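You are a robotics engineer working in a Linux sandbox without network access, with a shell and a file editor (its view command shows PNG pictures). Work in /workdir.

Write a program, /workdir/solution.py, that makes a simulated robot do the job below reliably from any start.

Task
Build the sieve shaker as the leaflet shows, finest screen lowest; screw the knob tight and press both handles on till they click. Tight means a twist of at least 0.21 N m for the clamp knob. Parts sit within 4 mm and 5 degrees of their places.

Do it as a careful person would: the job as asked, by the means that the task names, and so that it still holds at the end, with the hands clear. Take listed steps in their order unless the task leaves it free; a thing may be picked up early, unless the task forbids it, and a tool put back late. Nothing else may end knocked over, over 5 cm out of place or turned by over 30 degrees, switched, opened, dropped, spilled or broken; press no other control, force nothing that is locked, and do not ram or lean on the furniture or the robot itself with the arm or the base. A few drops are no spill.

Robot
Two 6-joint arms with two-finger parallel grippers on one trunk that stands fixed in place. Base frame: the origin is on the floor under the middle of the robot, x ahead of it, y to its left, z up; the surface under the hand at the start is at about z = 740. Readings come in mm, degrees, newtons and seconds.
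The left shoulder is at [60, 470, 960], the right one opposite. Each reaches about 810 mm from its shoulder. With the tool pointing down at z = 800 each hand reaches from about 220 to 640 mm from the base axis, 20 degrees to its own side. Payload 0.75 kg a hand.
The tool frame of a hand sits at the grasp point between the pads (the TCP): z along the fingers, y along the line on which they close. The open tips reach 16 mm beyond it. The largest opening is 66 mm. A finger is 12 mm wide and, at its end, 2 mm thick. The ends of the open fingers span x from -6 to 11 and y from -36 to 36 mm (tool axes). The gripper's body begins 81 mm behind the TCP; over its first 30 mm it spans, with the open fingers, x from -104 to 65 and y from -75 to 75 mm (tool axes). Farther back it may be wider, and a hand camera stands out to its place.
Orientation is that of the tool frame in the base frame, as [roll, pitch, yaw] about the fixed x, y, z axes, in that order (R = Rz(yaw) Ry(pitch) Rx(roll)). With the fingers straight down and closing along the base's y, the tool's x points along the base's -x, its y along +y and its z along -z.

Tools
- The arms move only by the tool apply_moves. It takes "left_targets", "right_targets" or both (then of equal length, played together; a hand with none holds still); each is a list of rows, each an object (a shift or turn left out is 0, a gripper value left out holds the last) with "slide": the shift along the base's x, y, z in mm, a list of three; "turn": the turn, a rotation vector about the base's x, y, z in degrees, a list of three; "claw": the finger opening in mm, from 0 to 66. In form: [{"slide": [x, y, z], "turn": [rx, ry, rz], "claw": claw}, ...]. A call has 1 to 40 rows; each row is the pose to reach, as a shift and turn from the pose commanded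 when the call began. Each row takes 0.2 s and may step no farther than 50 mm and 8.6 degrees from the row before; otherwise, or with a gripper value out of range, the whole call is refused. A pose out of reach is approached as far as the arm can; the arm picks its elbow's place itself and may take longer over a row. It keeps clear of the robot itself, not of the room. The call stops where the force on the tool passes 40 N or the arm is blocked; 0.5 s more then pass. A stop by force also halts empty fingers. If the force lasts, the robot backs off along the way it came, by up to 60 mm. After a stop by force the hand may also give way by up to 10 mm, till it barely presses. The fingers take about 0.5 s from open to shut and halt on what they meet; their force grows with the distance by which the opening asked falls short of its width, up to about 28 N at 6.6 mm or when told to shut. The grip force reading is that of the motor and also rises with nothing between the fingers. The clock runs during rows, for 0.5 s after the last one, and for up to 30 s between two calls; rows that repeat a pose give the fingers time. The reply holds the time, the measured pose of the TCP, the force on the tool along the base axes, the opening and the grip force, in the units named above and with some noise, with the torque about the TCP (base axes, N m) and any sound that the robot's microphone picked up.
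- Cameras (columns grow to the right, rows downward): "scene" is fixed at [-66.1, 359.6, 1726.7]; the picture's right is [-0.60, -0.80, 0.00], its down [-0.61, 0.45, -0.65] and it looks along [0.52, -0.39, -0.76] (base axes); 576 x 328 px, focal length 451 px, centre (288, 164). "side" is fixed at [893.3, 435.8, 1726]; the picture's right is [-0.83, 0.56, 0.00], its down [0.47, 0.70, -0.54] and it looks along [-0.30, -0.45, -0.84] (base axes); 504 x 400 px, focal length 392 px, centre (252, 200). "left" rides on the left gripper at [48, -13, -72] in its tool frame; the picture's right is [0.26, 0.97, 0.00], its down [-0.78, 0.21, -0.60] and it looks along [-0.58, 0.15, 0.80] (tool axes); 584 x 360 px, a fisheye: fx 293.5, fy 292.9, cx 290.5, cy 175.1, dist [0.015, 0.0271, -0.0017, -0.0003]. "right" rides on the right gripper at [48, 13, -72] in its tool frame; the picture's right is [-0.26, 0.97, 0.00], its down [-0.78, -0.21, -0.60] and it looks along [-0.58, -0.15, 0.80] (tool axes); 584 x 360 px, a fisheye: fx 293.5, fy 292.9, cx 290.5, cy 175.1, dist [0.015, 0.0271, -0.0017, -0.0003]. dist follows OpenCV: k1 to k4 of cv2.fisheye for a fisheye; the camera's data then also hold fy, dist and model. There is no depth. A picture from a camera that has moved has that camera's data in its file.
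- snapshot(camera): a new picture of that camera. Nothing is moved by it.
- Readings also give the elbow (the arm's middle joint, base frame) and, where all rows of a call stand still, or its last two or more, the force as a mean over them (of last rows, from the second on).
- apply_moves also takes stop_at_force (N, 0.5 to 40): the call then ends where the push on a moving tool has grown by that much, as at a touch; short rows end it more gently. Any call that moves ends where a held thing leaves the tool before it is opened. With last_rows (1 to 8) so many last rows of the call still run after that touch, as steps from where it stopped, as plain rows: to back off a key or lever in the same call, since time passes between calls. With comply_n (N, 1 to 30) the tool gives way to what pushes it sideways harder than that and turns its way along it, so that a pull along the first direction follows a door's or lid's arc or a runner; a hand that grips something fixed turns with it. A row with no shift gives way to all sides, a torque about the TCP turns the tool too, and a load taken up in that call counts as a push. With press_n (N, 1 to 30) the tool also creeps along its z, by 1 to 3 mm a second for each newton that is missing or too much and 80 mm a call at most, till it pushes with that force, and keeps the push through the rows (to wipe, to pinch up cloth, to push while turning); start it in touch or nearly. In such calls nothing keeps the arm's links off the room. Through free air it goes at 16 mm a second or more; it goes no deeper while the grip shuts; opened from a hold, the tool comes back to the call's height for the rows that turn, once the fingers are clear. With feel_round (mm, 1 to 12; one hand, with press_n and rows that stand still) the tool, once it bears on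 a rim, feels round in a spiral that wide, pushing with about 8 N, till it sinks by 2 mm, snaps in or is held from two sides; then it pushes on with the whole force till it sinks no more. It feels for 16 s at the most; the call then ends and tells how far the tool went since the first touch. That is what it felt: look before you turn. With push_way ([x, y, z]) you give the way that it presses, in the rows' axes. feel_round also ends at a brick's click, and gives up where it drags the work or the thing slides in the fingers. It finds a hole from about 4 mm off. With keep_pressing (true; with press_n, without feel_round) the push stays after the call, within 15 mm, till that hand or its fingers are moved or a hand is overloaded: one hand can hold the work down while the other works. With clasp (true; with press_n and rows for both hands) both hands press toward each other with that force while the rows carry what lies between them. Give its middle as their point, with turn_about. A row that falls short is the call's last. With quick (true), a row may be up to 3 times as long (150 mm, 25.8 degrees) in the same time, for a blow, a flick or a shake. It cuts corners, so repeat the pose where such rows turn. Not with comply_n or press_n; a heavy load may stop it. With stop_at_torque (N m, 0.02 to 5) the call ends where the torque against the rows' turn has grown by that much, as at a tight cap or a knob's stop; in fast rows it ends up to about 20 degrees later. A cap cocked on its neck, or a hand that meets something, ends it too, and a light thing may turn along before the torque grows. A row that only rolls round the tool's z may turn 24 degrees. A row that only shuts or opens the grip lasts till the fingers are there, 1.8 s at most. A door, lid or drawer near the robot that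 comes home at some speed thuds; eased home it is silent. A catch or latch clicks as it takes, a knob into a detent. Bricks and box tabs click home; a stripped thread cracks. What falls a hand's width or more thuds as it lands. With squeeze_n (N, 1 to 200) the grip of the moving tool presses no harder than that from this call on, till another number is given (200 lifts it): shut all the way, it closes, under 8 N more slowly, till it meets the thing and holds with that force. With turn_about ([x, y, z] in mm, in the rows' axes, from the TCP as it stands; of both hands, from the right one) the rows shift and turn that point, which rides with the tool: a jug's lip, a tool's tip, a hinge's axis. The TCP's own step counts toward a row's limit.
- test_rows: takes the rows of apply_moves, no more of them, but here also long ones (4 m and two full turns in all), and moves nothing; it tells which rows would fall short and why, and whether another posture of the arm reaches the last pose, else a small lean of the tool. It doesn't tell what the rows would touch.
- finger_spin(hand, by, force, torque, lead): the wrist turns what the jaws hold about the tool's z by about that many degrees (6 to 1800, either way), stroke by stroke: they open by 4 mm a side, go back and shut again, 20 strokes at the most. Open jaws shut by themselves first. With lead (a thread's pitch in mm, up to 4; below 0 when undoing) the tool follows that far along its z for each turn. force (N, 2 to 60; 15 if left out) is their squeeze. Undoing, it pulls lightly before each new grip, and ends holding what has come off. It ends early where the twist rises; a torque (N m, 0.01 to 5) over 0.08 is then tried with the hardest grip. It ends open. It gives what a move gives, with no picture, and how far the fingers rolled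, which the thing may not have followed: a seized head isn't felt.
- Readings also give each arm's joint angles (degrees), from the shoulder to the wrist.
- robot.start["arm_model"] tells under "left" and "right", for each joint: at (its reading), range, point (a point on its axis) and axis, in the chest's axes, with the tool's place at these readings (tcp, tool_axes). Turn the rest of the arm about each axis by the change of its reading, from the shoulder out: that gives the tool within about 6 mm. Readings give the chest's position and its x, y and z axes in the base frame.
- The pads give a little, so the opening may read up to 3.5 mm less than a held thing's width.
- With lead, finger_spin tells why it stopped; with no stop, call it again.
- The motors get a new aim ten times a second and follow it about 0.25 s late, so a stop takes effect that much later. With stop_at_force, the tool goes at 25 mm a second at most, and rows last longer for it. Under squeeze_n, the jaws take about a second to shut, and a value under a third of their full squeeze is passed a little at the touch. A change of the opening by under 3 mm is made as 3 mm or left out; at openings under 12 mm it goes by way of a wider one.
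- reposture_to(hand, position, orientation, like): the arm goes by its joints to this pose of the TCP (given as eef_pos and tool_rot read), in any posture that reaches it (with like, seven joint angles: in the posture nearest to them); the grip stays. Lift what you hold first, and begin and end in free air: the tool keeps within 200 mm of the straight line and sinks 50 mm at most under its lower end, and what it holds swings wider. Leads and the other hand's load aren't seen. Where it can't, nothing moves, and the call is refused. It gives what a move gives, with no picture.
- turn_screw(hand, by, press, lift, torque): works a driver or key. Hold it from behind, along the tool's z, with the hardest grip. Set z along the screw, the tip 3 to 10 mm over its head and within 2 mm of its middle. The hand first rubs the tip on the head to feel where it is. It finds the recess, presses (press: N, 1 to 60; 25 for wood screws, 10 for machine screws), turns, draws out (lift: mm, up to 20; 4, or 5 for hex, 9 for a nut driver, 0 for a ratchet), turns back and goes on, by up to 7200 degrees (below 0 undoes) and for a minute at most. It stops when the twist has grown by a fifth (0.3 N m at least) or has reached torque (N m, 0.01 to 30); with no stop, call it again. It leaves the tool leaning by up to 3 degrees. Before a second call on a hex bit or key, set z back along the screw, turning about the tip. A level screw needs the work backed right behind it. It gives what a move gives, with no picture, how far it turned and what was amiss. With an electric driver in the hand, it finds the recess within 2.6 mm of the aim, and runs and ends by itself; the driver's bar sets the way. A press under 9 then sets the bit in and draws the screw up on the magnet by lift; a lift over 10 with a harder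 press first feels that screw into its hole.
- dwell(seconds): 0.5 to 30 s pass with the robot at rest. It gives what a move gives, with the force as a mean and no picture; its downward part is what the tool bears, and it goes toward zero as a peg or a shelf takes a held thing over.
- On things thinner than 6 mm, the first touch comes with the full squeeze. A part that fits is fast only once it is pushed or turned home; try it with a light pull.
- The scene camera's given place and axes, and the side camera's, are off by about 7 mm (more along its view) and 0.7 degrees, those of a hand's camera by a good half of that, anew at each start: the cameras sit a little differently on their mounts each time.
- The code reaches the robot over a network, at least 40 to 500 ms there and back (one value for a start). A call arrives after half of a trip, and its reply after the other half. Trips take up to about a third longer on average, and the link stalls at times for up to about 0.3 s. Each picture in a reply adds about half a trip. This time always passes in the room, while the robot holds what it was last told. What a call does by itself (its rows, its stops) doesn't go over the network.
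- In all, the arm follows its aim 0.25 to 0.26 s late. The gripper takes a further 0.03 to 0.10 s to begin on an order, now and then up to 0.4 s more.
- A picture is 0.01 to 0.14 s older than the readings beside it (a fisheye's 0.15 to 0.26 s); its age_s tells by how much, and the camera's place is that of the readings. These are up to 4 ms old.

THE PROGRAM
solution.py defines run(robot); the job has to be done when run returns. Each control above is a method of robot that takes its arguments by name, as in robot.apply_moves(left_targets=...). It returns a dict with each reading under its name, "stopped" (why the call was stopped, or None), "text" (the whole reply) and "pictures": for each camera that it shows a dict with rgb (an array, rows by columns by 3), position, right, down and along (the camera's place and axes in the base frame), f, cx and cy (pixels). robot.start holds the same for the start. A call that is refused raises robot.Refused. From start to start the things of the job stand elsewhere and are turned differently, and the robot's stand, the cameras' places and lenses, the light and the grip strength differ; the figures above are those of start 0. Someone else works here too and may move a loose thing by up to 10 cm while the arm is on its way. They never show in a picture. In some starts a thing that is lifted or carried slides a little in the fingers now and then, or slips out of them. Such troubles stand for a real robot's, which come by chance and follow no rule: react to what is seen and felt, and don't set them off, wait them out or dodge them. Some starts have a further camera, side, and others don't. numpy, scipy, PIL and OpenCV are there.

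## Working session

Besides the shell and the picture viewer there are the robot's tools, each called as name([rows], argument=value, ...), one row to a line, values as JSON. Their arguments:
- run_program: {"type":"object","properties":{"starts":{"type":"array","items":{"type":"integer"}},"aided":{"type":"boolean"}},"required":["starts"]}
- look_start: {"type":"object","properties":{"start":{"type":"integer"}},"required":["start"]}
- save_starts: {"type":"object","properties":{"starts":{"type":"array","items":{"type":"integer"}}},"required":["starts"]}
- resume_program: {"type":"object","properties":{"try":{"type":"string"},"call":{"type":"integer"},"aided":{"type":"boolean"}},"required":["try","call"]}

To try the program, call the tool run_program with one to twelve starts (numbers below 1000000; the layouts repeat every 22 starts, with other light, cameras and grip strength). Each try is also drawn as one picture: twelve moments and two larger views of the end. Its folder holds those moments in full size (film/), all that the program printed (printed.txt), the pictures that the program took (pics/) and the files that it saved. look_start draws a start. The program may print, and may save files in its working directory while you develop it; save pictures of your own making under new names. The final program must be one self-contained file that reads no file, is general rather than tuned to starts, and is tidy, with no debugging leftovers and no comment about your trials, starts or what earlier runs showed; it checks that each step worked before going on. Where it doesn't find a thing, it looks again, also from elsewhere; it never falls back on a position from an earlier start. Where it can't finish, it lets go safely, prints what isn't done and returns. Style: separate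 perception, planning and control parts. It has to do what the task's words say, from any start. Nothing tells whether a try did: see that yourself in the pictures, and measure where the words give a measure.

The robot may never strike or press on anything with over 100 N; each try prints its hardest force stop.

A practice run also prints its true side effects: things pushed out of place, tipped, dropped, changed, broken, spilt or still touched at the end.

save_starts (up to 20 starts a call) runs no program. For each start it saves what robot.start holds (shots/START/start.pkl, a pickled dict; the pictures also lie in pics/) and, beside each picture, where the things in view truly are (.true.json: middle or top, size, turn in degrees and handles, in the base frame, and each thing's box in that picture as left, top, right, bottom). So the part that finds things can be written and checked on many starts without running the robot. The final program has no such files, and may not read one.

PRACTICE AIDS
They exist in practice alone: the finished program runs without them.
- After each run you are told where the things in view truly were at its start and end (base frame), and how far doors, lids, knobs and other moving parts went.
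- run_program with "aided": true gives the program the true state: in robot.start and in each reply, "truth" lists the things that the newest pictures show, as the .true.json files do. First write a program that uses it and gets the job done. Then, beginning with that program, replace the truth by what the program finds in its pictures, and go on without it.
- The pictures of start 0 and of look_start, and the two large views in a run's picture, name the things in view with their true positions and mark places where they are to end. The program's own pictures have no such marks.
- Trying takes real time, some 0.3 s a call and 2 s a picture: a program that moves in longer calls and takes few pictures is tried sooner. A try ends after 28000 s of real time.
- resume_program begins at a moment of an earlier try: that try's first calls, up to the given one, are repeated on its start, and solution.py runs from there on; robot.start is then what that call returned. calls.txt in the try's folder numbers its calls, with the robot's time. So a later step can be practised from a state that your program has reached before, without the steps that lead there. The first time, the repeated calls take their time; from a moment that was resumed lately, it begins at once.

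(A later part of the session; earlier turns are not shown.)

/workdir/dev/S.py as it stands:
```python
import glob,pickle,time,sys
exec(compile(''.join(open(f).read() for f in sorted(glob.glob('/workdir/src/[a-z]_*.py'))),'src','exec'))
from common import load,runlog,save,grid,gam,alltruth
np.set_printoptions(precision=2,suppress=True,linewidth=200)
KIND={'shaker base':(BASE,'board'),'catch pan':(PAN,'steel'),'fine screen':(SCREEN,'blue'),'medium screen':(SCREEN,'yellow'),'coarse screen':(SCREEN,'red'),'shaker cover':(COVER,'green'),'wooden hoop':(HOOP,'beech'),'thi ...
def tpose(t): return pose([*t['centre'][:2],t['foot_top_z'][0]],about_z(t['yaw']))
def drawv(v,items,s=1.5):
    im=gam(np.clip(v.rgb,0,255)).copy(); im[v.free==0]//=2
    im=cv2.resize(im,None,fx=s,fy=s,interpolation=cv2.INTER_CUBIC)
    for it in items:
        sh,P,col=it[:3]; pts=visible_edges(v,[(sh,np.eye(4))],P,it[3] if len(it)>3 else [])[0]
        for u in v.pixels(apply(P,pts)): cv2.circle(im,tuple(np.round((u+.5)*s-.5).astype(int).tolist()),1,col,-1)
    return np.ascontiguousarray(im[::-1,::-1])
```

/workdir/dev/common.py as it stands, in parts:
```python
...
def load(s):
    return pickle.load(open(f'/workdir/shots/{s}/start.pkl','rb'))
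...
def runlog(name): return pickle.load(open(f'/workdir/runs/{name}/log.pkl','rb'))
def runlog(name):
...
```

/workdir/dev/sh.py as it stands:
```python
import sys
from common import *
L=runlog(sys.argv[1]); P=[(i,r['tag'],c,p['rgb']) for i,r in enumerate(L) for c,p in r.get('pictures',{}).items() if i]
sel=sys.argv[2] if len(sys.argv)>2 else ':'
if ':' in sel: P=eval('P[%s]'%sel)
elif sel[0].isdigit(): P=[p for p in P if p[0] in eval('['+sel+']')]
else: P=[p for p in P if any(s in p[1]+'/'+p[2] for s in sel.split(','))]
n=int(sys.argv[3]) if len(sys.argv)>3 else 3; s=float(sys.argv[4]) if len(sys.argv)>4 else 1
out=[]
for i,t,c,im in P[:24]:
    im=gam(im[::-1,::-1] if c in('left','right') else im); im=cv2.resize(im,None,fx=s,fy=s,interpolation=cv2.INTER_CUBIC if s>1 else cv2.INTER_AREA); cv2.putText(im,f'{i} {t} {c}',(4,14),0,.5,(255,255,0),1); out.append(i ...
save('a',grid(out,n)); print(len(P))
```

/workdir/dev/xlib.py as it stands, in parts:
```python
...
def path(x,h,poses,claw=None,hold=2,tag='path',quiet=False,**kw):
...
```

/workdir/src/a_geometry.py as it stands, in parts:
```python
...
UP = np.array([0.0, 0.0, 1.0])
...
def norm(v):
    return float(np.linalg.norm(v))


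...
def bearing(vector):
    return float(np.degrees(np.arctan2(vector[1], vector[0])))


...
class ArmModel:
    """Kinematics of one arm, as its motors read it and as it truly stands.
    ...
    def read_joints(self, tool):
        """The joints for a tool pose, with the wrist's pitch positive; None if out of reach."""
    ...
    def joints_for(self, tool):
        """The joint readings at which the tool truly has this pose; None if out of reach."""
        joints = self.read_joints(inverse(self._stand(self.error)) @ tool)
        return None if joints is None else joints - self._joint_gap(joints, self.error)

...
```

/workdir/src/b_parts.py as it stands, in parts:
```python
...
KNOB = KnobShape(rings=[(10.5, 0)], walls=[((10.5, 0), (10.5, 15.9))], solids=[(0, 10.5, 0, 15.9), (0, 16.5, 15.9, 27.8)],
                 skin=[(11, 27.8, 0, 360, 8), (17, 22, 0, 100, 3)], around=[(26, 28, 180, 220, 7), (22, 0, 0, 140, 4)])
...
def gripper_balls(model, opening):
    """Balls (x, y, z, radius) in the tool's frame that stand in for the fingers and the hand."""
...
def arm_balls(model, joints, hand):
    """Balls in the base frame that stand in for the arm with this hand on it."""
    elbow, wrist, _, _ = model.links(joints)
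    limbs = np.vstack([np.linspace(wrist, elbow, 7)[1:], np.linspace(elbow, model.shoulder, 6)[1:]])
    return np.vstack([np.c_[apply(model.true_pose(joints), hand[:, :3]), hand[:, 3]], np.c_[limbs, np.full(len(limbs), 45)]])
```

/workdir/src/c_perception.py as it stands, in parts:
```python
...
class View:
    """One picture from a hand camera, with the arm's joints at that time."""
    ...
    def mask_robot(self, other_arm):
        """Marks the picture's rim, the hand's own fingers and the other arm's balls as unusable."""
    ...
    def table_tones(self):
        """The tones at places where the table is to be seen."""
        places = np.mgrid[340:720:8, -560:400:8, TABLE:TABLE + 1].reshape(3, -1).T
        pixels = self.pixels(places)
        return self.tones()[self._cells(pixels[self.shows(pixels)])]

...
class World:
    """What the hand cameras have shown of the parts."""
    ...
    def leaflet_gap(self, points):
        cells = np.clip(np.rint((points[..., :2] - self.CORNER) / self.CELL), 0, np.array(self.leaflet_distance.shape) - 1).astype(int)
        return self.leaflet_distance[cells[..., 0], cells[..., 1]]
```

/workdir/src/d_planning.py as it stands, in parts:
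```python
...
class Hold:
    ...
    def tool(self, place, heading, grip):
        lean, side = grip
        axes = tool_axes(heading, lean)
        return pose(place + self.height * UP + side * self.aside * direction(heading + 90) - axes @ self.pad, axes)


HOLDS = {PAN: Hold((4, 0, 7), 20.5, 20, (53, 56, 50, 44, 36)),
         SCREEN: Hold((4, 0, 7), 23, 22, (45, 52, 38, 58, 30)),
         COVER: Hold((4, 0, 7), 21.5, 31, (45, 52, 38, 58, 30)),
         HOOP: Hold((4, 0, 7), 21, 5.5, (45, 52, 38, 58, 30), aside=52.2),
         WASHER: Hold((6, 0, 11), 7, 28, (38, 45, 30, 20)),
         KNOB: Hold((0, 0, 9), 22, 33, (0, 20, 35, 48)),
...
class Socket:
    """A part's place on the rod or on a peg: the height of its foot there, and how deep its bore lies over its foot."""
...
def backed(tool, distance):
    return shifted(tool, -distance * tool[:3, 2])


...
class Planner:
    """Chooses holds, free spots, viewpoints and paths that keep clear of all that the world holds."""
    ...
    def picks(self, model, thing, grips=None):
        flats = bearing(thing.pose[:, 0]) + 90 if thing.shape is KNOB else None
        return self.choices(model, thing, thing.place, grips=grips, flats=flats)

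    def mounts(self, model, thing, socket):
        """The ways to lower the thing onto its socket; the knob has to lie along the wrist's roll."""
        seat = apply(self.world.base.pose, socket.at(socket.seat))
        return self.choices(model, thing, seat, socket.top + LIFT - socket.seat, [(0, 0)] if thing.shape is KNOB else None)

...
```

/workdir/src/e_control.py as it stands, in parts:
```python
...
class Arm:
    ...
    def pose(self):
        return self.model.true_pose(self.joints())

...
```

```bash
cd /workdir; for d in runs/019_*; do echo $d; grep -E "TROUBLE|#|Error|Trouble|entry|tight|press|sight|towed" $d/notes.txt | cut -c1-130; tail -1 $d/notes.txt | cut -c1-100; done
```

```text
runs/019_start0
35 # stopped in row 6 (left hand): the held thing left the tool; the commanded pose is now the measured one
35 TROUBLE the left arm was stopped: stopped in row 6 (left hand): the held thing left the tool; the commanded pose is now the mea
206 TROUBLE neither hand can take the hoop
206 TROUBLE neither hand can take the hoop
206 TROUBLE neither hand can take the hoop
206 TROUBLE neither hand can take the hoop
    raise Trouble(f"neither hand can take the {thing.name}")
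<run_path>.Trouble: neither hand can take the hoop

runs/019_start3
263 towed miss=(-4.2 24.6 -0.05) f=(6.9 5.3 -3.9)
268 sight shift=(0.90 9.3 -0.18 0.08 0.16 -4.7) base=(0.74 0.99 0.23)
268 TROUBLE neither hand can take the knob
268 TROUBLE neither hand can take the knob
268 TROUBLE neither hand can take the knob
268 TROUBLE neither hand can take the knob
    raise Trouble(f"neither hand can take the {thing.name}")
<run_path>.Trouble: neither hand can take the knob

runs/019_start4
274 towed miss=(-1.63 22.8 0.70) f=(8.4 6.5 -0.70)
279 sight shift=(0.43 4.9 0.22 0.09 0.16 -2.64) base=(0.75 0.99 0.23)
289 knob entry miss=(-0.44 0.28 4.3)
294 knob entry miss=(-0.48 0.72 3.1)
372 tight tw=0.33 q=63.75 lag=2.14 z=957.81
373 tight tw=0.45 q=71.18 lag=2.72 z=957.80
378 sight shift=(1.95 -0.77 0.34 0.09 -0.22 -5.2) base=(0.74 0.99 0.14)
378 == state sight_base t=854
398 press f=(-0.30 -0.50 11.7) m=(-0.52 -0.36 -0.78)
399 press f=(-5.0 -2.10 13.3) m=(-1.83 1.25 -1.45)
400 # heard: snap
400 press f=(0.60 0.00 17.2) m=(-0.59 -0.25 -1.92)
421 press f=(1.50 -0.20 11.6) m=(-0.18 -0.36 -0.34)
422 # heard: snap
422 press f=(-0.70 -1.40 14.1) m=(-0.60 -0.45 -1.37)
424 == state mount_handle t=974
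runs/019_start6
253 towed miss=(-1.90 21.2 -0.38) f=(9.3 4.9 -6.0)
258 sight shift=(-0.12 9.1 -0.14 -0.00 0.35 -4.7) base=(0.75 0.98 0.29)
258 TROUBLE neither hand can take the knob
258 TROUBLE neither hand can take the knob
258 TROUBLE neither hand can take the knob
258 TROUBLE neither hand can take the knob
    raise Trouble(f"neither hand can take the {thing.name}")
<run_path>.Trouble: neither hand can take the knob
```

```bash
cd /workdir/dev; cat >> S.py <<'EOF'
def world_at(run,call):
    St=pickle.load(open(f'/workdir/runs/{run}/state_{call}.pkl','rb')); M={h:ArmModel(h) for h in('left','right')}; W=World(list(M.values()))
    for m,d in zip(M.values(),St['arms']): m.error=d['error']; W.table_tones[m]=d['tone']
    for t,d in zip(W.things,St['things']): vars(t).update(d)
    W.leaflet_distance=St['leaf']; return M,W
def Jof(M,r,h): return M[h].read_joints(pose(r[h+'_eef_pos'],Rotation.from_euler('xyz',r[h+'_tool_rot'],degrees=True).as_matrix()))
def view_at(L,i,M,W):
    (c,p),=L[i]['pictures'].items(); o='left' if c=='right' else 'right'; j=i
    while 'left_eef_pos' not in L[j]: j-=1
    v=View(p,M[c],Jof(M,L[j],c),L[j][c+'_width']); v.mask_robot(arm_balls(M[o],Jof(M,L[j],o),gripper_balls(M[o],L[j][o+'_width']))); v.table_tone=W.table_tones[M[c]]; return v
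EOF
python - <<'EOF'
from S import *
for run,c in(('019_start3',268),('019_start6',258)):
    M,W=world_at(run,c); P=Planner(W); R=M['right']; print(W.base.place,norm((W.base.place-R.shoulder)[:2]),P.mounts(R,W.knob,Socket(185)),P.picks(R,W.knob), W.leaflet_gap(W.base.place))
    t=HOLDS[KNOB].tool(W.base.place+185*UP,bearing(W.base.place-R.shoulder),(0,0)); print([R.joints_for(backed(t,d)) for d in(0,40,70)])
EOF
grep -hE "load|thread|seat|check|watch|own|regrip" ../runs/019_start4/notes.txt | cut -c1-120
```

```text
[ 567.45 -296.33  740.  ] 536.3490693802449 {} {(0, 0): Choice(cost=np.float64(0.2058861111687511), heading=np.float64(20.394547708722072)), (20, 0): Choice(cost=np.float64(0.9222360181168395), heading=np.float64(20.394547708722072)), (35, 0): Choice(cost=np.float64(5.479571863786246), heading=np.float64(-39.60545229127793)), (48, 0): Choice(cost=np.float64(3.693114608621535), heading=np.float64(20.394547708722072))} 172.87598
[array([19.49, 39.38, 50.17, -2.  , 90.22, -1.92]), array([19.51, 40.42, 40.64, -2.  , 98.71, -1.95]), array([ 19.53,  43.52,  29.04,  -2.01, 107.19,  -1.98])]
[ 573.47 -319.25  740.  ] 535.1413725788487 {} {(0, 0): Choice(cost=np.float64(0.47839859301336934), heading=np.float64(65.13663634854271)), (20, 0): Choice(cost=np.float64(1.1664774358761445), heading=np.float64(65.13663634854271)), (35, 0): Choice(cost=np.float64(2.8215259263363155), heading=np.float64(65.13663634854271)), (48, 0): Choice(cost=np.float64(2.9400733579588816), heading=np.float64(65.13663634854271))} 229.68994
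[array([14.64, 39.06, 50.53,  1.91, 93.45,  0.46]), array([ 14.65,  40.11,  40.97,   1.91, 101.95,   0.46]), array([ 14.65,  43.26,  29.27,   1.91, 110.49,   0.46])]
35 load d=(-0.09 0.23 -1.05 -0.63 -0.13 -0.00) e=(0.60 0.60) w=19.20
49 load d=(0.07 -2.53 -1.99 0.72 -0.07 -0.00) e=(0.67 0.65) w=19.20
51 watch shift=(-1.23 -0.63 -0.27) base=(0.62 0.88 0.56) part=(0.50 0.51) mis=(-0.90 1.11 0.51)
54 thread miss=(0.23 -0.43 0.19) miss2=(0.06 -0.24 -1.16)
58 seat miss=(0.92 0.78 3.1) tilt=0.33
62 check off=(0.30 0.53 -1.27) tilt=0.23 p=(0.64 0.76 0.39)
70 load d=(0.00 -0.14 -7.3 1.39 0.18 0.00) e=(0.80 0.62) w=19.40
72 watch shift=(0.24 -0.87 -0.24) base=(0.58 0.92 0.25) part=(0.78 0.70) mis=(-0.51 1.93 0.36)
75 thread miss=(-0.24 -0.18 -0.20) miss2=(0.14 -0.63 0.59)
78 seat miss=(0.99 1.09 3.9) tilt=0.35
82 check off=(-0.36 1.35 -0.35) tilt=0.21 p=(0.78 0.62 0.65)
89 load d=(1.66 -0.44 2.10 0.62 -3.7 -0.00) e=(0.79 0.53) w=4.80
91 watch shift=(0.61 -0.22 -0.04) base=(0.66 0.95 0.22) part=(0.63 0.51) mis=(0.18 1.65 0.59)
96 seat miss=(1.72 0.91 4.0) tilt=0.36
100 check off=(-0.48 1.44 0.50) tilt=0.13 p=(0.75 0.77 0.64)
109 load d=(0.11 0.28 0.89 -0.13 -0.26 -0.00) e=(0.78 0.53) w=20.20
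123 load d=(-0.05 0.67 -1.00 0.88 0.05 0.00) e=(0.82 0.58) w=20.40
125 watch shift=(-0.15 -0.49 -0.08) base=(0.67 0.95 0.17) part=(0.75 0.69) mis=(-0.28 1.85 0.57)
128 thread miss=(0.68 -2.11 -1.23) miss2=(0.87 -0.88 1.01)
131 seat miss=(0.70 -0.13 3.9) tilt=0.30
135 check off=(1.43 1.09 -0.15) tilt=3.32 p=(0.76 0.68 0.61)
143 load d=(-0.45 0.88 -1.73 3.2 1.16 -0.00) e=(0.63 0.54) w=4.10
157 load d=(0.38 -0.66 -1.86 -0.18 -1.12 0.00) e=(0.83 0.54) w=3.80
159 watch shift=(0.61 -0.82 0.35) base=(0.71 0.95 0.20) part=(0.63 0.56) mis=(-1.04 1.87 1.00)
163 seat miss=(0.99 0.36 4.9) tilt=0.44
167 check off=(0.12 0.95 -0.16) tilt=0.43 p=(0.74 0.69 0.49)
174 load d=(-0.03 -0.72 -1.07 -0.39 -0.11 -0.00) e=(0.81 0.58) w=19.70
176 watch shift=(1.13 -1.04 0.21) base=(0.68 0.96 0.16) part=(0.76 0.69) mis=(-1.39 1.73 0.70)
179 thread miss=(0.40 -1.04 -1.20) miss2=(0.80 -1.24 1.59)
181 seat miss=(0.99 -0.54 4.2) tilt=0.09
185 check off=(1.41 0.24 0.16) tilt=0.23 p=(0.75 0.65 0.70)
194 load d=(-0.19 -0.79 -1.13 0.56 0.44 -0.00) e=(0.63 0.54) w=4.80
208 load d=(-0.67 2.40 -4.9 3.2 1.60 0.00) e=(0.75 0.50) w=3.40
210 watch shift=(-0.44 -1.80 0.17) base=(0.70 0.96 0.22) part=(0.71 0.90) mis=(-0.71 0.41 0.35)
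214 seat miss=(1.41 -0.01 3.9) tilt=0.47
218 check off=(0.72 1.62 0.65) tilt=0.14 p=(0.79 0.64 0.31)
226 load d=(0.06 0.66 -0.15 0.65 -0.20 -0.00) e=(0.76 0.60) w=31.00
228 watch shift=(1.09 -1.25 -0.04) base=(0.70 0.96 0.20) part=(0.80 0.61) mis=(-0.14 1.34 0.66)
231 thread miss=(0.58 -0.44 -0.99) miss2=(0.69 -0.74 0.68)
233 seat miss=(1.64 -0.39 4.7) tilt=0.15
237 check off=(1.66 1.18 0.07) tilt=0.16 p=(0.67 0.64 0.59)
246 load d=(-0.04 -0.18 -1.54 -0.78 -0.09 0.00) e=(0.53 0.78) w=26.90
248 watch shift=(-0.05 -1.11 0.47) base=(0.72 0.97 0.19) part=(0.00 0.00) mis=(0.00 0.00 0.00)
251 thread miss=(0.97 -1.45 -0.40) miss2=(1.00 -1.42 1.52)
252 seat miss=(0.59 -0.38 4.1) tilt=0.20
256 check off=(2.11 0.15 0.35) tilt=0.51 p=(0.69 0.78 0.53)
264 load d=(-0.20 -0.55 0.88 -0.16 0.04 -0.03) e=(0.75 0.70) w=25.70
287 load d=(-0.83 -1.44 -5.3 -0.18 2.30 0.45) e=(0.69 0.68) w=31.00
287 own shift=(-0.09 1.10 -0.52 0.17 0.15 -0.19) base=(0.78 0.52)
292 load d=(0.05 -0.19 -1.54 -0.87 -0.12 -0.30) e=(0.68 0.69) w=31.00
292 own shift=(0.38 -0.60 -0.39 0.22 0.05 -0.14) base=(0.78 0.54)
300 regrip d=(0.52 1.90 -0.39 -0.05 0.04 -0.05) e=0.77 z=930.97
307 regrip d=(0.31 0.40 -0.28 -0.01 -0.03 0.04) e=0.78 z=929.69
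314 regrip d=(0.27 -0.00 0.04 -0.06 -0.03 0.12) e=0.78 z=928.73
321 regrip d=(0.41 -1.61 -0.32 0.05 0.07 0.19) e=0.75 z=927.41
334 regrip d=(0.15 -0.42 0.04 0.03 0.10 -0.10) e=0.74 z=926.45
349 regrip d=(-1.93 0.58 0.16 0.01 -0.14 0.24) e=0.78 z=925.61
363 regrip d=(0.38 0.70 0.01 -0.07 -0.01 0.30) e=0.73 z=924.62
387 load d=(-0.23 0.66 -0.29 0.23 0.18 0.02) e=(0.53 0.70) w=25.90
387 own shift=(-1.69 -0.57 -0.92 -0.04 -0.12 -0.01) base=(0.72 0.39)
390 thread miss=(-0.00 -0.14 0.82) miss2=(-0.04 0.13 1.65)
391 seat miss=(0.27 0.09 4.8) tilt=0.52
395 check off=(-0.60 -1.35 0.42) tilt=0.98 p=(0.66 1.00 0.34)
410 load d=(0.07 0.71 0.89 0.02 -0.36 -0.04) e=(0.56 0.72) w=25.70
410 own shift=(1.41 0.43 -0.97 -0.10 0.04 0.44) base=(0.74 0.33)
413 thread miss=(0.74 0.22 0.67) miss2=(0.67 0.07 1.83)
414 seat miss=(2.36 0.48 7.1) tilt=0.70
418 check off=(1.74 -0.35 0.24) tilt=0.69 p=(0.58 0.87 0.34)
```

```bash
cd /workdir/dev; cat > ev.py <<'EOF'
# events seen in the truth: things that moved while no hand was near, and slips
import sys,glob,os
from common import *
for d in sorted(glob.glob('/workdir/runs/'+sys.argv[1]+'*')):
    L=runlog(os.path.basename(d)); last={}; lr=None
    for i,r in enumerate(L):
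        if 'left_eef_pos' in r: lr=r
        if 'left the tool' in r.get('text',''):
            h='left' if 'left hand' in r['text'] else 'right'; print(os.path.basename(d),i,'SLIP',r['tag'],h,r[h+'_eef_pos'],'rows',len(r['args'][h+'_targets']),[l for l in r['text'].split('\n') if 'heard' in l or 'stopped' in l][0][:30])
        for t in r.get('truth',[]):
            if t['tilt']>6 and 'leaflet' not in t['name'] and last.get(t['name'],{}).get('centre')!=t['centre']: print('   ',i,'tilted',t['name'],t['centre'],t['tilt'])
            last[t['name']]=t
EOF
python ev.py 019; python sh.py 019_start0 '30,31,32,33,34,35,36,37,38,39,40,41,42,43,44,45,46,47,48' 3 0.7; sed -n '30,50p' ../runs/019_start0/calls.txt | tr '\n' ';'; grep -h load ../runs/019_start{0,3,6}/notes.txt | awk '{print $1,$3,$4,$5,$6,$7,$8,$9,$11}' | tr '\n' ';'
```

```text
019_start0 35 SLIP pan left [397.6, 99.6, 795.4] rows 6 stopped in row 6 (left hand): 
    63 tilted catch pan [500.0, -60.0, 1195.0] 18
    138 tilted medium screen [496.0, -50.0, 1247.0] 31
    114 tilted medium screen [582.0, -94.0, 942.0] 9
    115 tilted medium screen [580.0, -94.0, 949.0] 11
    116 tilted medium screen [580.0, -95.0, 939.0] 11
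    117 tilted medium screen [581.0, -95.0, 933.0] 11
4
30 75.2 s snapshot;31 77.9 s apply_moves;32 79.1 s apply_moves;33 80.2 s apply_moves;34 81.6 s apply_moves;35 83.5 s apply_moves;36 84.3 s apply_moves;37 85.4 s apply_moves;38 86.8 s apply_moves;39 87.6 s reposture_to;40 92.8 s apply_moves;41 92.8 s snapshot;42 95.4 s apply_moves;43 95.5 s snapshot;44 102.6 s apply_moves;45 102.7 s snapshot;46 105.4 s apply_moves;47 106.6 s apply_moves;48 108.1 s apply_moves;49 112.0 s apply_moves;50 112.0 s snapshot;50 d=(-0.16 -2.55 1.63 1.48 0.00 -0.00) e=(0.67 w=19.10;65 d=(0.33 0.10 -3.6 -0.51 -0.31 -0.00) e=(0.59 w=18.90;87 d=(0.89 1.91 -3.5 0.38 -0.51 0.00) e=(0.81 w=19.60;107 d=(1.75 -1.17 -0.81 5.1 -1.85 -0.00) e=(0.77 w=3.60;126 d=(-0.08 1.00 0.87 0.57 -0.09 0.00) e=(0.77 w=19.60;140 d=(0.72 0.83 -2.73 -0.23 -0.24 0.00) e=(0.81 w=19.50;160 d=(-0.18 -1.82 0.15 0.06 0.89 -0.00) e=(0.74 w=5.00;174 d=(1.73 -2.11 -1.66 0.32 -1.58 -0.00) e=(0.74 w=4.20;192 d=(0.71 1.04 -1.95 0.19 -0.23 -0.00) e=(0.78 w=20.70;37 d=(0.21 -5.1 1.10 -1.42 0.58 -0.00) e=(0.54 w=17.80;57 d=(0.02 0.24 -3.2 -0.17 -0.05 0.00) e=(0.81 w=19.70;77 d=(0.53 -0.92 -0.95 1.02 -0.36 -0.00) e=(0.77 w=5.10;97 d=(-1.00 -0.20 3.2 -0.30 -0.12 0.00) e=(0.77 w=19.40;110 d=(0.14 -0.79 -0.57 0.13 0.03 0.00) e=(0.80 w=20.80;131 d=(-1.52 0.41 -0.66 -0.55 0.61 -0.00) e=(0.68 w=4.60;145 d=(0.76 -1.15 1.20 0.12 -2.04 -0.00) e=(0.76 w=3.80;163 d=(0.17 -0.16 -0.96 0.17 -0.07 -0.00) e=(0.79 w=19.70;183 d=(-1.51 0.33 -0.63 -0.72 0.68 -0.00) e=(0.70 w=4.60;197 d=(0.62 -1.37 1.02 -0.11 -1.59 -0.00) e=(0.81 w=3.80;215 d=(0.10 -0.95 -2.10 0.24 0.12 -0.00) e=(0.80 w=30.80;235 d=(0.13 -0.20 -1.63 -0.02 -0.02 -0.00) e=(0.60 w=26.70;254 d=(-0.05 1.33 0.19 -0.27 0.08 -0.04) e=(0.75 w=25.70;36 d=(-0.20 -2.48 -0.35 -0.20 0.47 -0.00) e=(0.58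 w=18.90;56 d=(0.01 0.55 -5.8 1.16 0.13 -0.00) e=(0.81 w=19.60;76 d=(0.71 -1.95 2.65 0.52 -2.23 0.00) e=(0.74 w=5.10;95 d=(1.59 0.21 4.4 -0.25 -0.11 0.00) e=(0.81 w=19.60;109 d=(0.08 -0.35 -0.95 0.78 0.11 0.00) e=(0.78 w=20.90;134 d=(2.14 1.67 2.19 0.12 -0.76 0.00) e=(0.73 w=4.60;148 d=(0.43 -1.26 0.17 -0.52 -1.54 0.00) e=(0.81 w=3.90;166 d=(0.06 0.80 0.74 1.07 -0.27 -0.00) e=(0.77 w=20.20;186 d=(1.89 0.51 4.1 -0.84 -1.08 0.00) e=(0.82 w=4.10;200 d=(0.73 -1.07 -0.06 0.09 -1.43 -0.00) e=(0.80 w=4.60;218 d=(-0.01 -0.78 -2.66 0.79 0.09 -0.00) e=(0.77 w=30.80;238 d=(-0.06 0.31 -1.30 0.13 -0.11 -0.00) e=(0.59 w=25.80;
```

```bash
cd /workdir; wc -l src/*.py dev/*.py; cat src/a_geometry.py src/b_parts.py
```

```text
   208 src/a_geometry.py
   214 src/b_parts.py
   480 src/c_perception.py
   247 src/d_planning.py
   169 src/e_control.py
   223 src/f_skills.py
   251 src/g_task.py
    23 dev/S.py
    32 dev/cal0.py
    11 dev/col.py
    23 dev/col2.py
    31 dev/common.py
    14 dev/conv.py
    48 dev/devlib.py
    12 dev/ev.py
    56 dev/fing.py
    13 dev/fric.py
   141 dev/geo.py
    11 dev/geo2.py
    26 dev/kin.py
    29 dev/kin2.py
    22 dev/ov.py
    12 dev/sh.py
    21 dev/t1.py
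     5 dev/t1r.py
     9 dev/t2.py
    35 dev/t3.py
    30 dev/t4.py
    11 dev/t5.py
    68 dev/vis0.py
    19 dev/x1.py
    15 dev/x2.py
    19 dev/x3.py
    19 dev/x4.py
    11 dev/x5.py
   109 dev/xlib.py
    10 dev/y1.py
    18 dev/y2.py
    24 dev/y3.py
  2719 total
"""Builds the sieve shaker: pan, screens and hoops, cover, washer, clamp knob and handles.

Lengths are in mm and angles in degrees.  A pose is a 4 x 4 matrix in the robot's base frame.
"""
import collections
import itertools

import cv2
import numpy as np
from scipy.spatial.transform import Rotation

# ======================================================================================
# Geometry
# ======================================================================================

TABLE = 740.0
UP = np.array([0.0, 0.0, 1.0])
DOWN = np.diag([-1.0, 1.0, -1.0])


def norm(v):
    return float(np.linalg.norm(v))


def skew(v):
    return np.array([[0.0, -v[2], v[1]], [v[2], 0.0, -v[0]], [-v[1], v[0], 0.0]])


def turn(vector):
    """The rotation matrix of a rotation vector."""
    return cv2.Rodrigues(np.radians(np.array(vector, float)))[0]


def turn_of(matrix):
    """The rotation vector of a rotation matrix."""
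    axis = 0.5 * np.array([matrix[2, 1] - matrix[1, 2], matrix[0, 2] - matrix[2, 0], matrix[1, 0] - matrix[0, 1]])
    sine, cosine = norm(axis), 0.5 * (np.trace(matrix) - 1)
    if cosine < -0.99:
        return Rotation.from_matrix(matrix).as_rotvec(degrees=True)
    return np.degrees(axis * np.arctan2(sine, cosine) / max(sine, 1e-12))


def about_y(angle):
    c, s = np.cos(np.radians(angle)), np.sin(np.radians(angle))
    return np.array([[c, 0.0, s], [0.0, 1.0, 0.0], [-s, 0.0, c]])


def about_z(angle):
    c, s = np.cos(np.radians(angle)), np.sin(np.radians(angle))
    return np.array([[c, -s, 0.0], [s, c, 0.0], [0.0, 0.0, 1.0]])


def pose(position=(0, 0, 0), axes=None):
    result = np.eye(4)
    result[:3, 3] = position
    if axes is not None:
        result[:3, :3] = axes
    return result


def inverse(frame):
    return pose(-frame[:3, :3].T @ frame[:3, 3], frame[:3, :3].T)


def apply(frame, points):
    return np.asarray(points, float) @ frame[:3, :3].T + frame[:3, 3]


def shifted(frame, shift):
    return pose(frame[:3, 3] + shift, frame[:3, :3])


def nudged(frame, step):
    """The pose after a shift and a turn (six numbers) in its own axes."""
    return frame @ pose(step[:3], turn(step[3:]))


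def difference(first, second):
    """The six numbers that nudge the first pose onto the second."""
    step = inverse(first) @ second
    return np.r_[step[:3, 3], turn_of(step[:3, :3])]


def blend(first, second, share):
    spin = turn_of(second[:3, :3] @ first[:3, :3].T)
    return pose(first[:3, 3] + share * (second[:3, 3] - first[:3, 3]), turn(share * spin) @ first[:3, :3])


def tool_axes(heading, lean):
    """Fingers that lean from straight down toward a heading and close level, across it."""
    return about_z(heading) @ about_y(-lean) @ DOWN


def bearing(vector):
    return float(np.degrees(np.arctan2(vector[1], vector[0])))


def direction(angle):
    return about_z(angle)[:, 0]


def wrapped(angle, period=360.0):
    return (angle + period / 2) % period - period / 2


def tilt(frame):
    return float(np.degrees(np.arccos(np.clip(frame[2, 2], -1, 1))))


def orthonormal(matrix):
    u, _, vt = np.linalg.svd(matrix)
    return u @ vt


class ArmModel:
    """Kinematics of one arm, as its motors read it and as it truly stands.

    `error` holds the gap between the two: joint zeros (6), the shoulder's place (3) and
    tilt (2), the give of four joints under gravity (4) and the camera's seat (6).
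    """

    UPPER, CRANK, FORE, HAND = 305.85, 11.23, 300.0, 199.7
    ERROR_SPREAD = np.array([1.6] * 6 + [4.0] * 3 + [0.4] * 2 + [0.1, 0.1, 0.4, 0.4] + [3.0] * 3 + [0.3] * 3)
    SEAT = slice(15, 21)
    LOW = np.array([-120.0, -45.0, 31.0, -160.0, 16.0, -165.0])
    HIGH = np.array([120.0, 65.0, 165.0, 160.0, 118.0, 165.0])

    def __init__(self, side):
        self.side = side
        self.sign = 1.0 if side == "right" else -1.0
        self.shoulder = np.array([60.0, -470.0 * self.sign, 960.0])
        self.error = np.zeros(len(self.ERROR_SPREAD))
        s = self.sign
        axes = np.array([[-0.2559 * s, 0.9667, 0], [-0.7757, -0.2053 * s, -0.5968], [-0.5769, -0.1528 * s, 0.8024]])
        self.drawn_seat = pose((48.5, 13.1 * s, -72.7), orthonormal(axes.T))

    def links(self, joints):
        """The elbow, the wrist, the six joint axes and the tool's pose."""
        waist = about_z(joints[0])
        elbow = self.shoulder + waist @ about_y(joints[1] + self.CRANK)[:, 2] * self.UPPER
        forearm = waist @ about_y(joints[1] + joints[2])
        wrist = elbow + forearm[:, 2] * self.FORE
        rolled = forearm @ about_z(joints[3])
        hand = rolled @ about_y(joints[4]) @ about_z(joints[5])
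        axes = np.array([UP, waist[:, 1], waist[:, 1], forearm[:, 2], rolled[:, 1], hand[:, 2]])
        return elbow, wrist, axes, pose(wrist + hand[:, 2] * self.HAND, hand)

    def read_pose(self, joints):
        return self.links(joints)[3]

    def read_joints(self, tool):
        """The joints for a tool pose, with the wrist's pitch positive; None if out of reach."""
        reach = tool[:3, 3] - tool[:3, 2] * self.HAND - self.shoulder
        cosine = (reach @ reach - self.UPPER ** 2 - self.FORE ** 2) / (2 * self.UPPER * self.FORE)
        if abs(cosine) > 1:
            return None
        bend = np.arccos(cosine)
        rise = np.arctan2(np.hypot(*reach[:2]), reach[2]) - np.arctan2(self.FORE * np.sin(bend), self.UPPER + self.FORE * cosine)
        waist, shoulder, elbow = bearing(reach), np.degrees(rise) - self.CRANK, np.degrees(bend) + self.CRANK
        hand = (about_z(waist) @ about_y(shoulder + elbow)).T @ tool[:3, :3]
        return np.array([waist, shoulder, elbow, bearing(hand[:, 2]), tilt(hand), bearing([-hand[2, 0], hand[2, 1]])])

    def weight_torques(self, joints):
        """What gravity puts on each joint, in N m."""
        elbow, wrist, axes, tool = self.links(joints)
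        masses = np.array([0.8, 0.55, 0.45, 0.12, 0.6]) * 9.81e-3
        centres = np.array([0.35 * self.shoulder + 0.65 * elbow, 0.6 * elbow + 0.4 * wrist, 0.15 * elbow + 0.85 * wrist,
                            wrist + 50 * tool[:3, 2], wrist + 110 * tool[:3, 2] - 22 * tool[:3, 0]])
        torques = np.zeros(6)
        for joint, pivot, first in ((1, self.shoulder, 0), (2, elbow, 1), (3, wrist, 3), (4, wrist, 3)):
            lever = masses[first:] @ (centres[first:] - pivot)
            torques[joint] = axes[joint, 1] * lever[0] - axes[joint, 0] * lever[1]
        return torques

    def push_torques(self, joints, force):
        """What a force on the TCP puts on each joint, in N m."""
        elbow, wrist, axes, tool = self.links(joints)
        levers = tool[:3, 3] - np.array([self.shoulder, self.shoulder, elbow, wrist, wrist, wrist])
        return (axes * np.cross(levers, force)).sum(1) / 1000

    def _stand(self, error):
        return pose(self.shoulder + error[6:9], turn([error[9], error[10], 0])) @ pose(-self.shoulder)

    def _joint_gap(self, joints, error):
        return error[:6] + np.r_[0, error[11:15], 0] * self.weight_torques(joints)

    def true_pose(self, joints, error=None):
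        error = self.error if error is None else error
        return self._stand(error) @ self.read_pose(joints + self._joint_gap(joints, error))

    def seat(self, error=None):
        """The camera's pose in the tool's frame."""
        step = (self.error if error is None else error)[self.SEAT]
        return pose(self.drawn_seat[:3, 3] + step[:3], turn(step[3:]) @ self.drawn_seat[:3, :3])

    def camera_pose(self, joints, error=None):
        return self.true_pose(joints, error) @ self.seat(error)

    def joints_for(self, tool):
        """The joint readings at which the tool truly has this pose; None if out of reach."""
        joints = self.read_joints(inverse(self._stand(self.error)) @ tool)
        return None if joints is None else joints - self._joint_gap(joints, self.error)

    def room(self, joints):
        """How many degrees the joints keep from the range in which the arm moves well."""
        return -np.inf if joints is None else float(min((joints - self.LOW).min(), (self.HIGH - joints).min()))


# ======================================================================================
# The parts and the gripper
# ======================================================================================

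def ring_points(radius, height, count, centre=(0.0, 0.0)):
    """Points on a level circle, and the tangents there."""
    angle = (np.arange(count) + 0.5) * 2 * np.pi / count
    cos, sin = np.cos(angle), np.sin(angle)
    return np.c_[centre[0] + radius * cos, centre[1] + radius * sin, np.full(count, height)], np.c_[-sin, cos, np.zeros(count)]


def line_points(first, last, count):
    first, last = np.array(first, float), np.array(last, float)
    share = (np.arange(count)[:, None] + 0.7) / (count + 0.4)
    return first + share * (last - first), np.tile((last - first) / norm(last - first), (count, 1))


def flank_points(wall, eye, count, centre=(0.0, 0.0)):
    """The two lines along which an upright cylinder or cone is seen to end."""
    (low_radius, low), (high_radius, high) = wall
    toward = eye[:2] - centre
    spread = np.degrees(np.arccos(low_radius / max(norm(toward), low_radius + 1)))
    ways = [direction(bearing(toward) + side * spread)[:2] for side in (-1, 1)]
    return [line_points([*(centre + low_radius * way), low], [*(centre + high_radius * way), high], count) for way in ways]


def skin_points(bands):
    """Points on a round part whose +x side faces the eye; a band is (radius, height, middle angle, span, count)."""
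    return np.array([radius * direction(middle + span * ((k + 0.5) / count - 0.5)) + height * UP
                     for radius, height, middle, span, count in bands for k in range(count)])


class Shape:
    """A round part standing on z = 0.

    rings: its circular edges (radius, height).  walls: cylinders seen in outline.
    solids: its material (inner radius, outer radius, bottom, top).
    skin, around: bands that show the part's own colour, and bands that do not.
    """

    period = 0.0

    def __init__(self, rings, walls, solids, skin, around):
        self.rings, self.walls, self.solids = rings, walls, solids
        self.skin, self.around = skin_points(skin), skin_points(around)
        self.radius = max(solid[1] for solid in solids)
        self.height = max(solid[3] for solid in solids)

    def edge_groups(self, eye):
        groups = [ring_points(radius, height, int(16 + radius)) for radius, height in self.rings]
        for wall in self.walls:
            groups += flank_points(wall, eye, int(2 + (wall[1][1] - wall[0][1]) / 3.5))
        return groups

    def edges(self, eye):
        """Edge points and their tangents, as they lie for an eye at this place."""
        groups = self.edge_groups(eye)
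        return np.vstack([group[0] for group in groups]), np.vstack([group[1] for group in groups])

    def hides(self, points, eye, swell=-0.25):
        """Which points lie behind the part's material."""
        ray = eye - points
        rise = np.where(abs(ray[:, 2]) < 1e-6, 1e-6, ray[:, 2])
        nearest = -(points[:, :2] * ray[:, :2]).sum(1) / ((ray[:, :2] ** 2).sum(1) + 1e-9)
        hidden = np.zeros(len(points), bool)
        for inner, outer, bottom, top in self.solids:
            ends = (np.array([[bottom - swell], [top + swell]]) - points[:, 2]) / rise
            enter, leave = np.maximum(ends.min(0), 0), np.minimum(ends.max(0), 1)
            shares = np.array([np.clip(nearest, enter, leave), enter, leave])
            radii = np.linalg.norm(points[:, :2] + shares[..., None] * ray[:, :2], axis=2)
            hidden |= (leave > enter) & (radii[0] < outer + swell) & (radii[1:].max(0) > inner - swell)
        return hidden

    def distance(self, points):
        """How far the points are from the part's material."""
        radius, height = np.hypot(points[..., 0], points[..., 1]), points[..., 2]
        return np.min([outside(np.maximum(inner - radius if inner else -1e3, radius - outer), np.maximum(bottom - height, height - top))
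                       for inner, outer, bottom, top in self.solids], axis=0)


def outside(across, along):
    """The signed distance from a body, given those from its sides and from its ends."""
    return np.hypot(np.maximum(across, 0), np.maximum(along, 0)) + np.minimum(np.maximum(across, along), 0)


class HandleShape(Shape):
    """Only the far half of the rounded top shows as an edge."""

    def edge_groups(self, eye):
        groups = super().edge_groups(eye)
        points, tangents = groups[1]
        far = points[:, :2] @ eye[:2] < 0
        return [groups[0], (points[far], tangents[far])] + groups[2:]


class KnobShape(Shape):
    period = 60.0
    CORNER, FLATS, HEAD = 19.0, 33.0, (15.9, 27.8)

    def edge_groups(self, eye):
        corners = [self.CORNER * direction(30 + 60 * k) for k in range(7)]
        groups = super().edge_groups(eye)
        for first, second in zip(corners, corners[1:]):
            groups += [line_points(first + height * UP, second + height * UP, 5) for height in self.HEAD]
            groups.append(line_points(first + self.HEAD[0] * UP, first + self.HEAD[1] * UP, 3))
        return groups


class BaseShape(Shape):
    """The board, long along x, with the rod in its middle and a peg at each end."""

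    period = 180.0
    HALF = np.array([124.3, 61.5])
    UNDERSIDE, SHOULDER, DECK = 2.6, 18.3, 20.0
    PIN, ROD_TOP, PEG_TOP, PEG_SPAN = 4.0, 195.0, 39.0, 100.0

    def __init__(self):
        super().__init__([], [], [(0, self.PIN, 0, self.ROD_TOP)], [], [])
        self.skin = np.array([(x, y, self.DECK) for x in np.linspace(-112, 112, 8) for y in (-50, -17, 17, 50)])
        self.around = np.array([(x, y, 0) for x in np.linspace(-110, 110, 6) for y in (-90, 90)]
                               + [(x, y, 0) for x in (-152, 152) for y in (-45, 0, 45)])
        self.radius = norm(self.HALF)
        self.pegs = [np.array([side * self.PEG_SPAN, 0.0]) for side in (-1, 1)]

    def edge_groups(self, eye):
        corners = self.HALF * [(1, 1), (-1, 1), (-1, -1), (1, -1), (1, 1)]
        groups = []
        for first, second in zip(corners, corners[1:]):
            middle = (first + second) / 2
            height = self.UNDERSIDE if (eye[:2] - middle) @ middle > 0 else self.SHOULDER
            groups.append(line_points([*first, height], [*second, height], int(norm(second - first) / 6)))
        for centre, top in [(np.zeros(2), self.ROD_TOP)] + [(peg, self.PEG_TOP) for peg in self.pegs]:
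            groups += flank_points(((self.PIN, self.DECK + 1), (self.PIN, top - 2)), eye, int(top / 5), centre)
        return groups

    def distance(self, points):
        height = points[..., 2]
        over = abs(points[..., :2]) - self.HALF
        board = outside(outside(over[..., 0], over[..., 1]), height - self.DECK)
        peg = outside(np.hypot(abs(points[..., 0]) - self.PEG_SPAN, points[..., 1]) - self.PIN, height - self.PEG_TOP)
        return np.minimum(np.minimum(board, peg), super().distance(points))


SCREEN = Shape(rings=[(60.5, 0), (60.5, 14.7), (57.3, 14.7), (11.1, 30.5), (4.2, 30.5)],
               walls=[((11.1, 9), (11.1, 30)), ((60.5, 0), (60.5, 14.7))],
               solids=[(57.3, 60.5, 0, 14.7), (0, 60.5, 0, 7.9), (0, 11.1, 0, 30.5)],
               skin=[(60.5, 7, 0, 140, 8), (57.3, 11, 180, 140, 8), (59, 14.7, 0, 360, 12), (11, 22, 0, 90, 3)],
               around=[(76, 0, 0, 260, 12)])
COVER = Shape(rings=[(60.5, 0), (60.5, 9.0), (15.7, 10), (15.7, 28.0), (4.2, 28.6)],
              walls=[((15.7, 10), (15.7, 28)), ((60.5, 0), (60.5, 9))],
              solids=[(0, 60.5, 0, 9.0), (0, 15.7, 0, 28.0)],
              skin=[(55, 10, 0, 360, 14), (35, 10, 0, 360, 8)], around=[(74, 0, 0, 280, 12)])
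PAN = Shape(rings=[(55, 0), (55, 29.5), (10, 26.8), (4.2, 26.8), (53.5, 1.5)],
            walls=[((10, 3), (10, 26)), ((55, 0), (55, 29.5))],
            solids=[(53.5, 55, 0, 29.5), (0, 55, 0, 1.5), (0, 10, 0, 26.8)],
            skin=[(53, 18, 180, 150, 10), (40, 2, 180, 200, 8), (20, 2, 0, 360, 4), (55, 15, 0, 120, 4)],
            around=[(70, 0, 0, 220, 10), (70, 30, 180, 120, 4)])
HOOP = Shape(rings=[(55, 0), (55, 29.4), (49.4, 29.4), (49.4, 0)], walls=[((55, 0), (55, 29.4))],
             solids=[(49.4, 55, 0, 29.4)],
             skin=[(52.2, 29.4, 0, 360, 16), (49.4, 18, 180, 120, 7), (55, 15, 0, 120, 7)],
             around=[(68, 0, 0, 200, 8), (68, 30, 180, 120, 4), (30, 0, 180, 140, 5)])
WASHER = Shape(rings=[(14, 0), (14, 9.6), (4.2, 9.6)], walls=[((14, 0), (14, 9.6))], solids=[(0, 14, 0, 9.6)],
               skin=[(9.5, 9.6, 0, 360, 8)], around=[(21, 0, 0, 200, 6), (21, 10, 180, 160, 4)])
KNOB = KnobShape(rings=[(10.5, 0)], walls=[((10.5, 0), (10.5, 15.9))], solids=[(0, 10.5, 0, 15.9), (0, 16.5, 15.9, 27.8)],
                 skin=[(11, 27.8, 0, 360, 8), (17, 22, 0, 100, 3)], around=[(26, 28, 180, 220, 7), (22, 0, 0, 140, 4)])
HANDLE = HandleShape(rings=[(12.5, 0), (12.7, 70.6)], walls=[((12.5, 0), (14, 68.4))], solids=[(0, 12.3, 0, 68.4), (0, 11, 0, 72)],
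                     skin=[(13, z, 0, 80, 2) for z in (8, 22, 36, 50, 64)] + [(6, 72, 0, 360, 3)],
                     around=[(21, z, 0, 360, 2) for z in (10, 35, 60)] + [(22, 72, 180, 100, 2), (21, 0, 0, 100, 2)])
BASE = BaseShape()


class Thing:
    """A part and what is known of it: its pose, its pose on the base once mounted, how often it was moved."""

    def __init__(self, name, shape, colour):
        self.name, self.shape, self.colour = name, shape, colour
        self.pose = None
        self.on_base = None
        self.moves = 0

    @property
    def place(self):
        return self.pose[:3, 3]


FINGER_OUTLINE = np.array([[(9, 0, 15.3), (21.5, 6, -44), (33, 7, -58), (32, 8, -81)],
                           [(9, 2.4, 15.3), (21, 27, -44), (33, 29, -58), (32, 30, -81)],
                           [(-1, 2.4, 15.3), (-22.5, 27, -44), (-28, 28, -58), (-29, 30, -81)],
                           [(-1, 0, 15.3), (-22.5, 6, -44), (-28, 7, -58), (-29, 8, -81)]], float)


def both_fingers(points, opening):
    """Points of one finger, with y counted from its pad, for each of the two fingers."""
    return [(points + (0, opening / 2, 0)) * (1, side, 1) for side in (1, -1)]


def gripper_balls(model, opening):
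    """Balls (x, y, z, radius) in the tool's frame that stand in for the fingers and the hand."""
    finger = np.vstack([np.linspace(first, last, count, endpoint=False) for line in FINGER_OUTLINE
                        for first, last, count in zip(line, line[1:], (12, 3, 3))])
    fingers = np.vstack(both_fingers(finger, opening))
    rail = [(x, y, -98, 18) for x in (-15, 15) for y in np.linspace(-55, 55, 7)]
    bracket = [(x, y, z, 12) for x, z in ((-94, -105), (-74, -118), (-96, -126)) for y in (-10, 0, 10)] + [(-48, 0, -120, 16)]
    rest = [(51, 13 * model.sign, -80, 16), (0, 0, -135, 38), (0, 0, -170, 36), (0, 0, -200, 38)]
    return np.vstack([np.c_[fingers, np.full(len(fingers), 0.5)], rail, bracket, rest])


def arm_balls(model, joints, hand):
    """Balls in the base frame that stand in for the arm with this hand on it."""
    elbow, wrist, _, _ = model.links(joints)
    limbs = np.vstack([np.linspace(wrist, elbow, 7)[1:], np.linspace(elbow, model.shoulder, 6)[1:]])
    return np.vstack([np.c_[apply(model.true_pose(joints), hand[:, :3]), hand[:, 3]], np.c_[limbs, np.full(len(limbs), 45)]])
```

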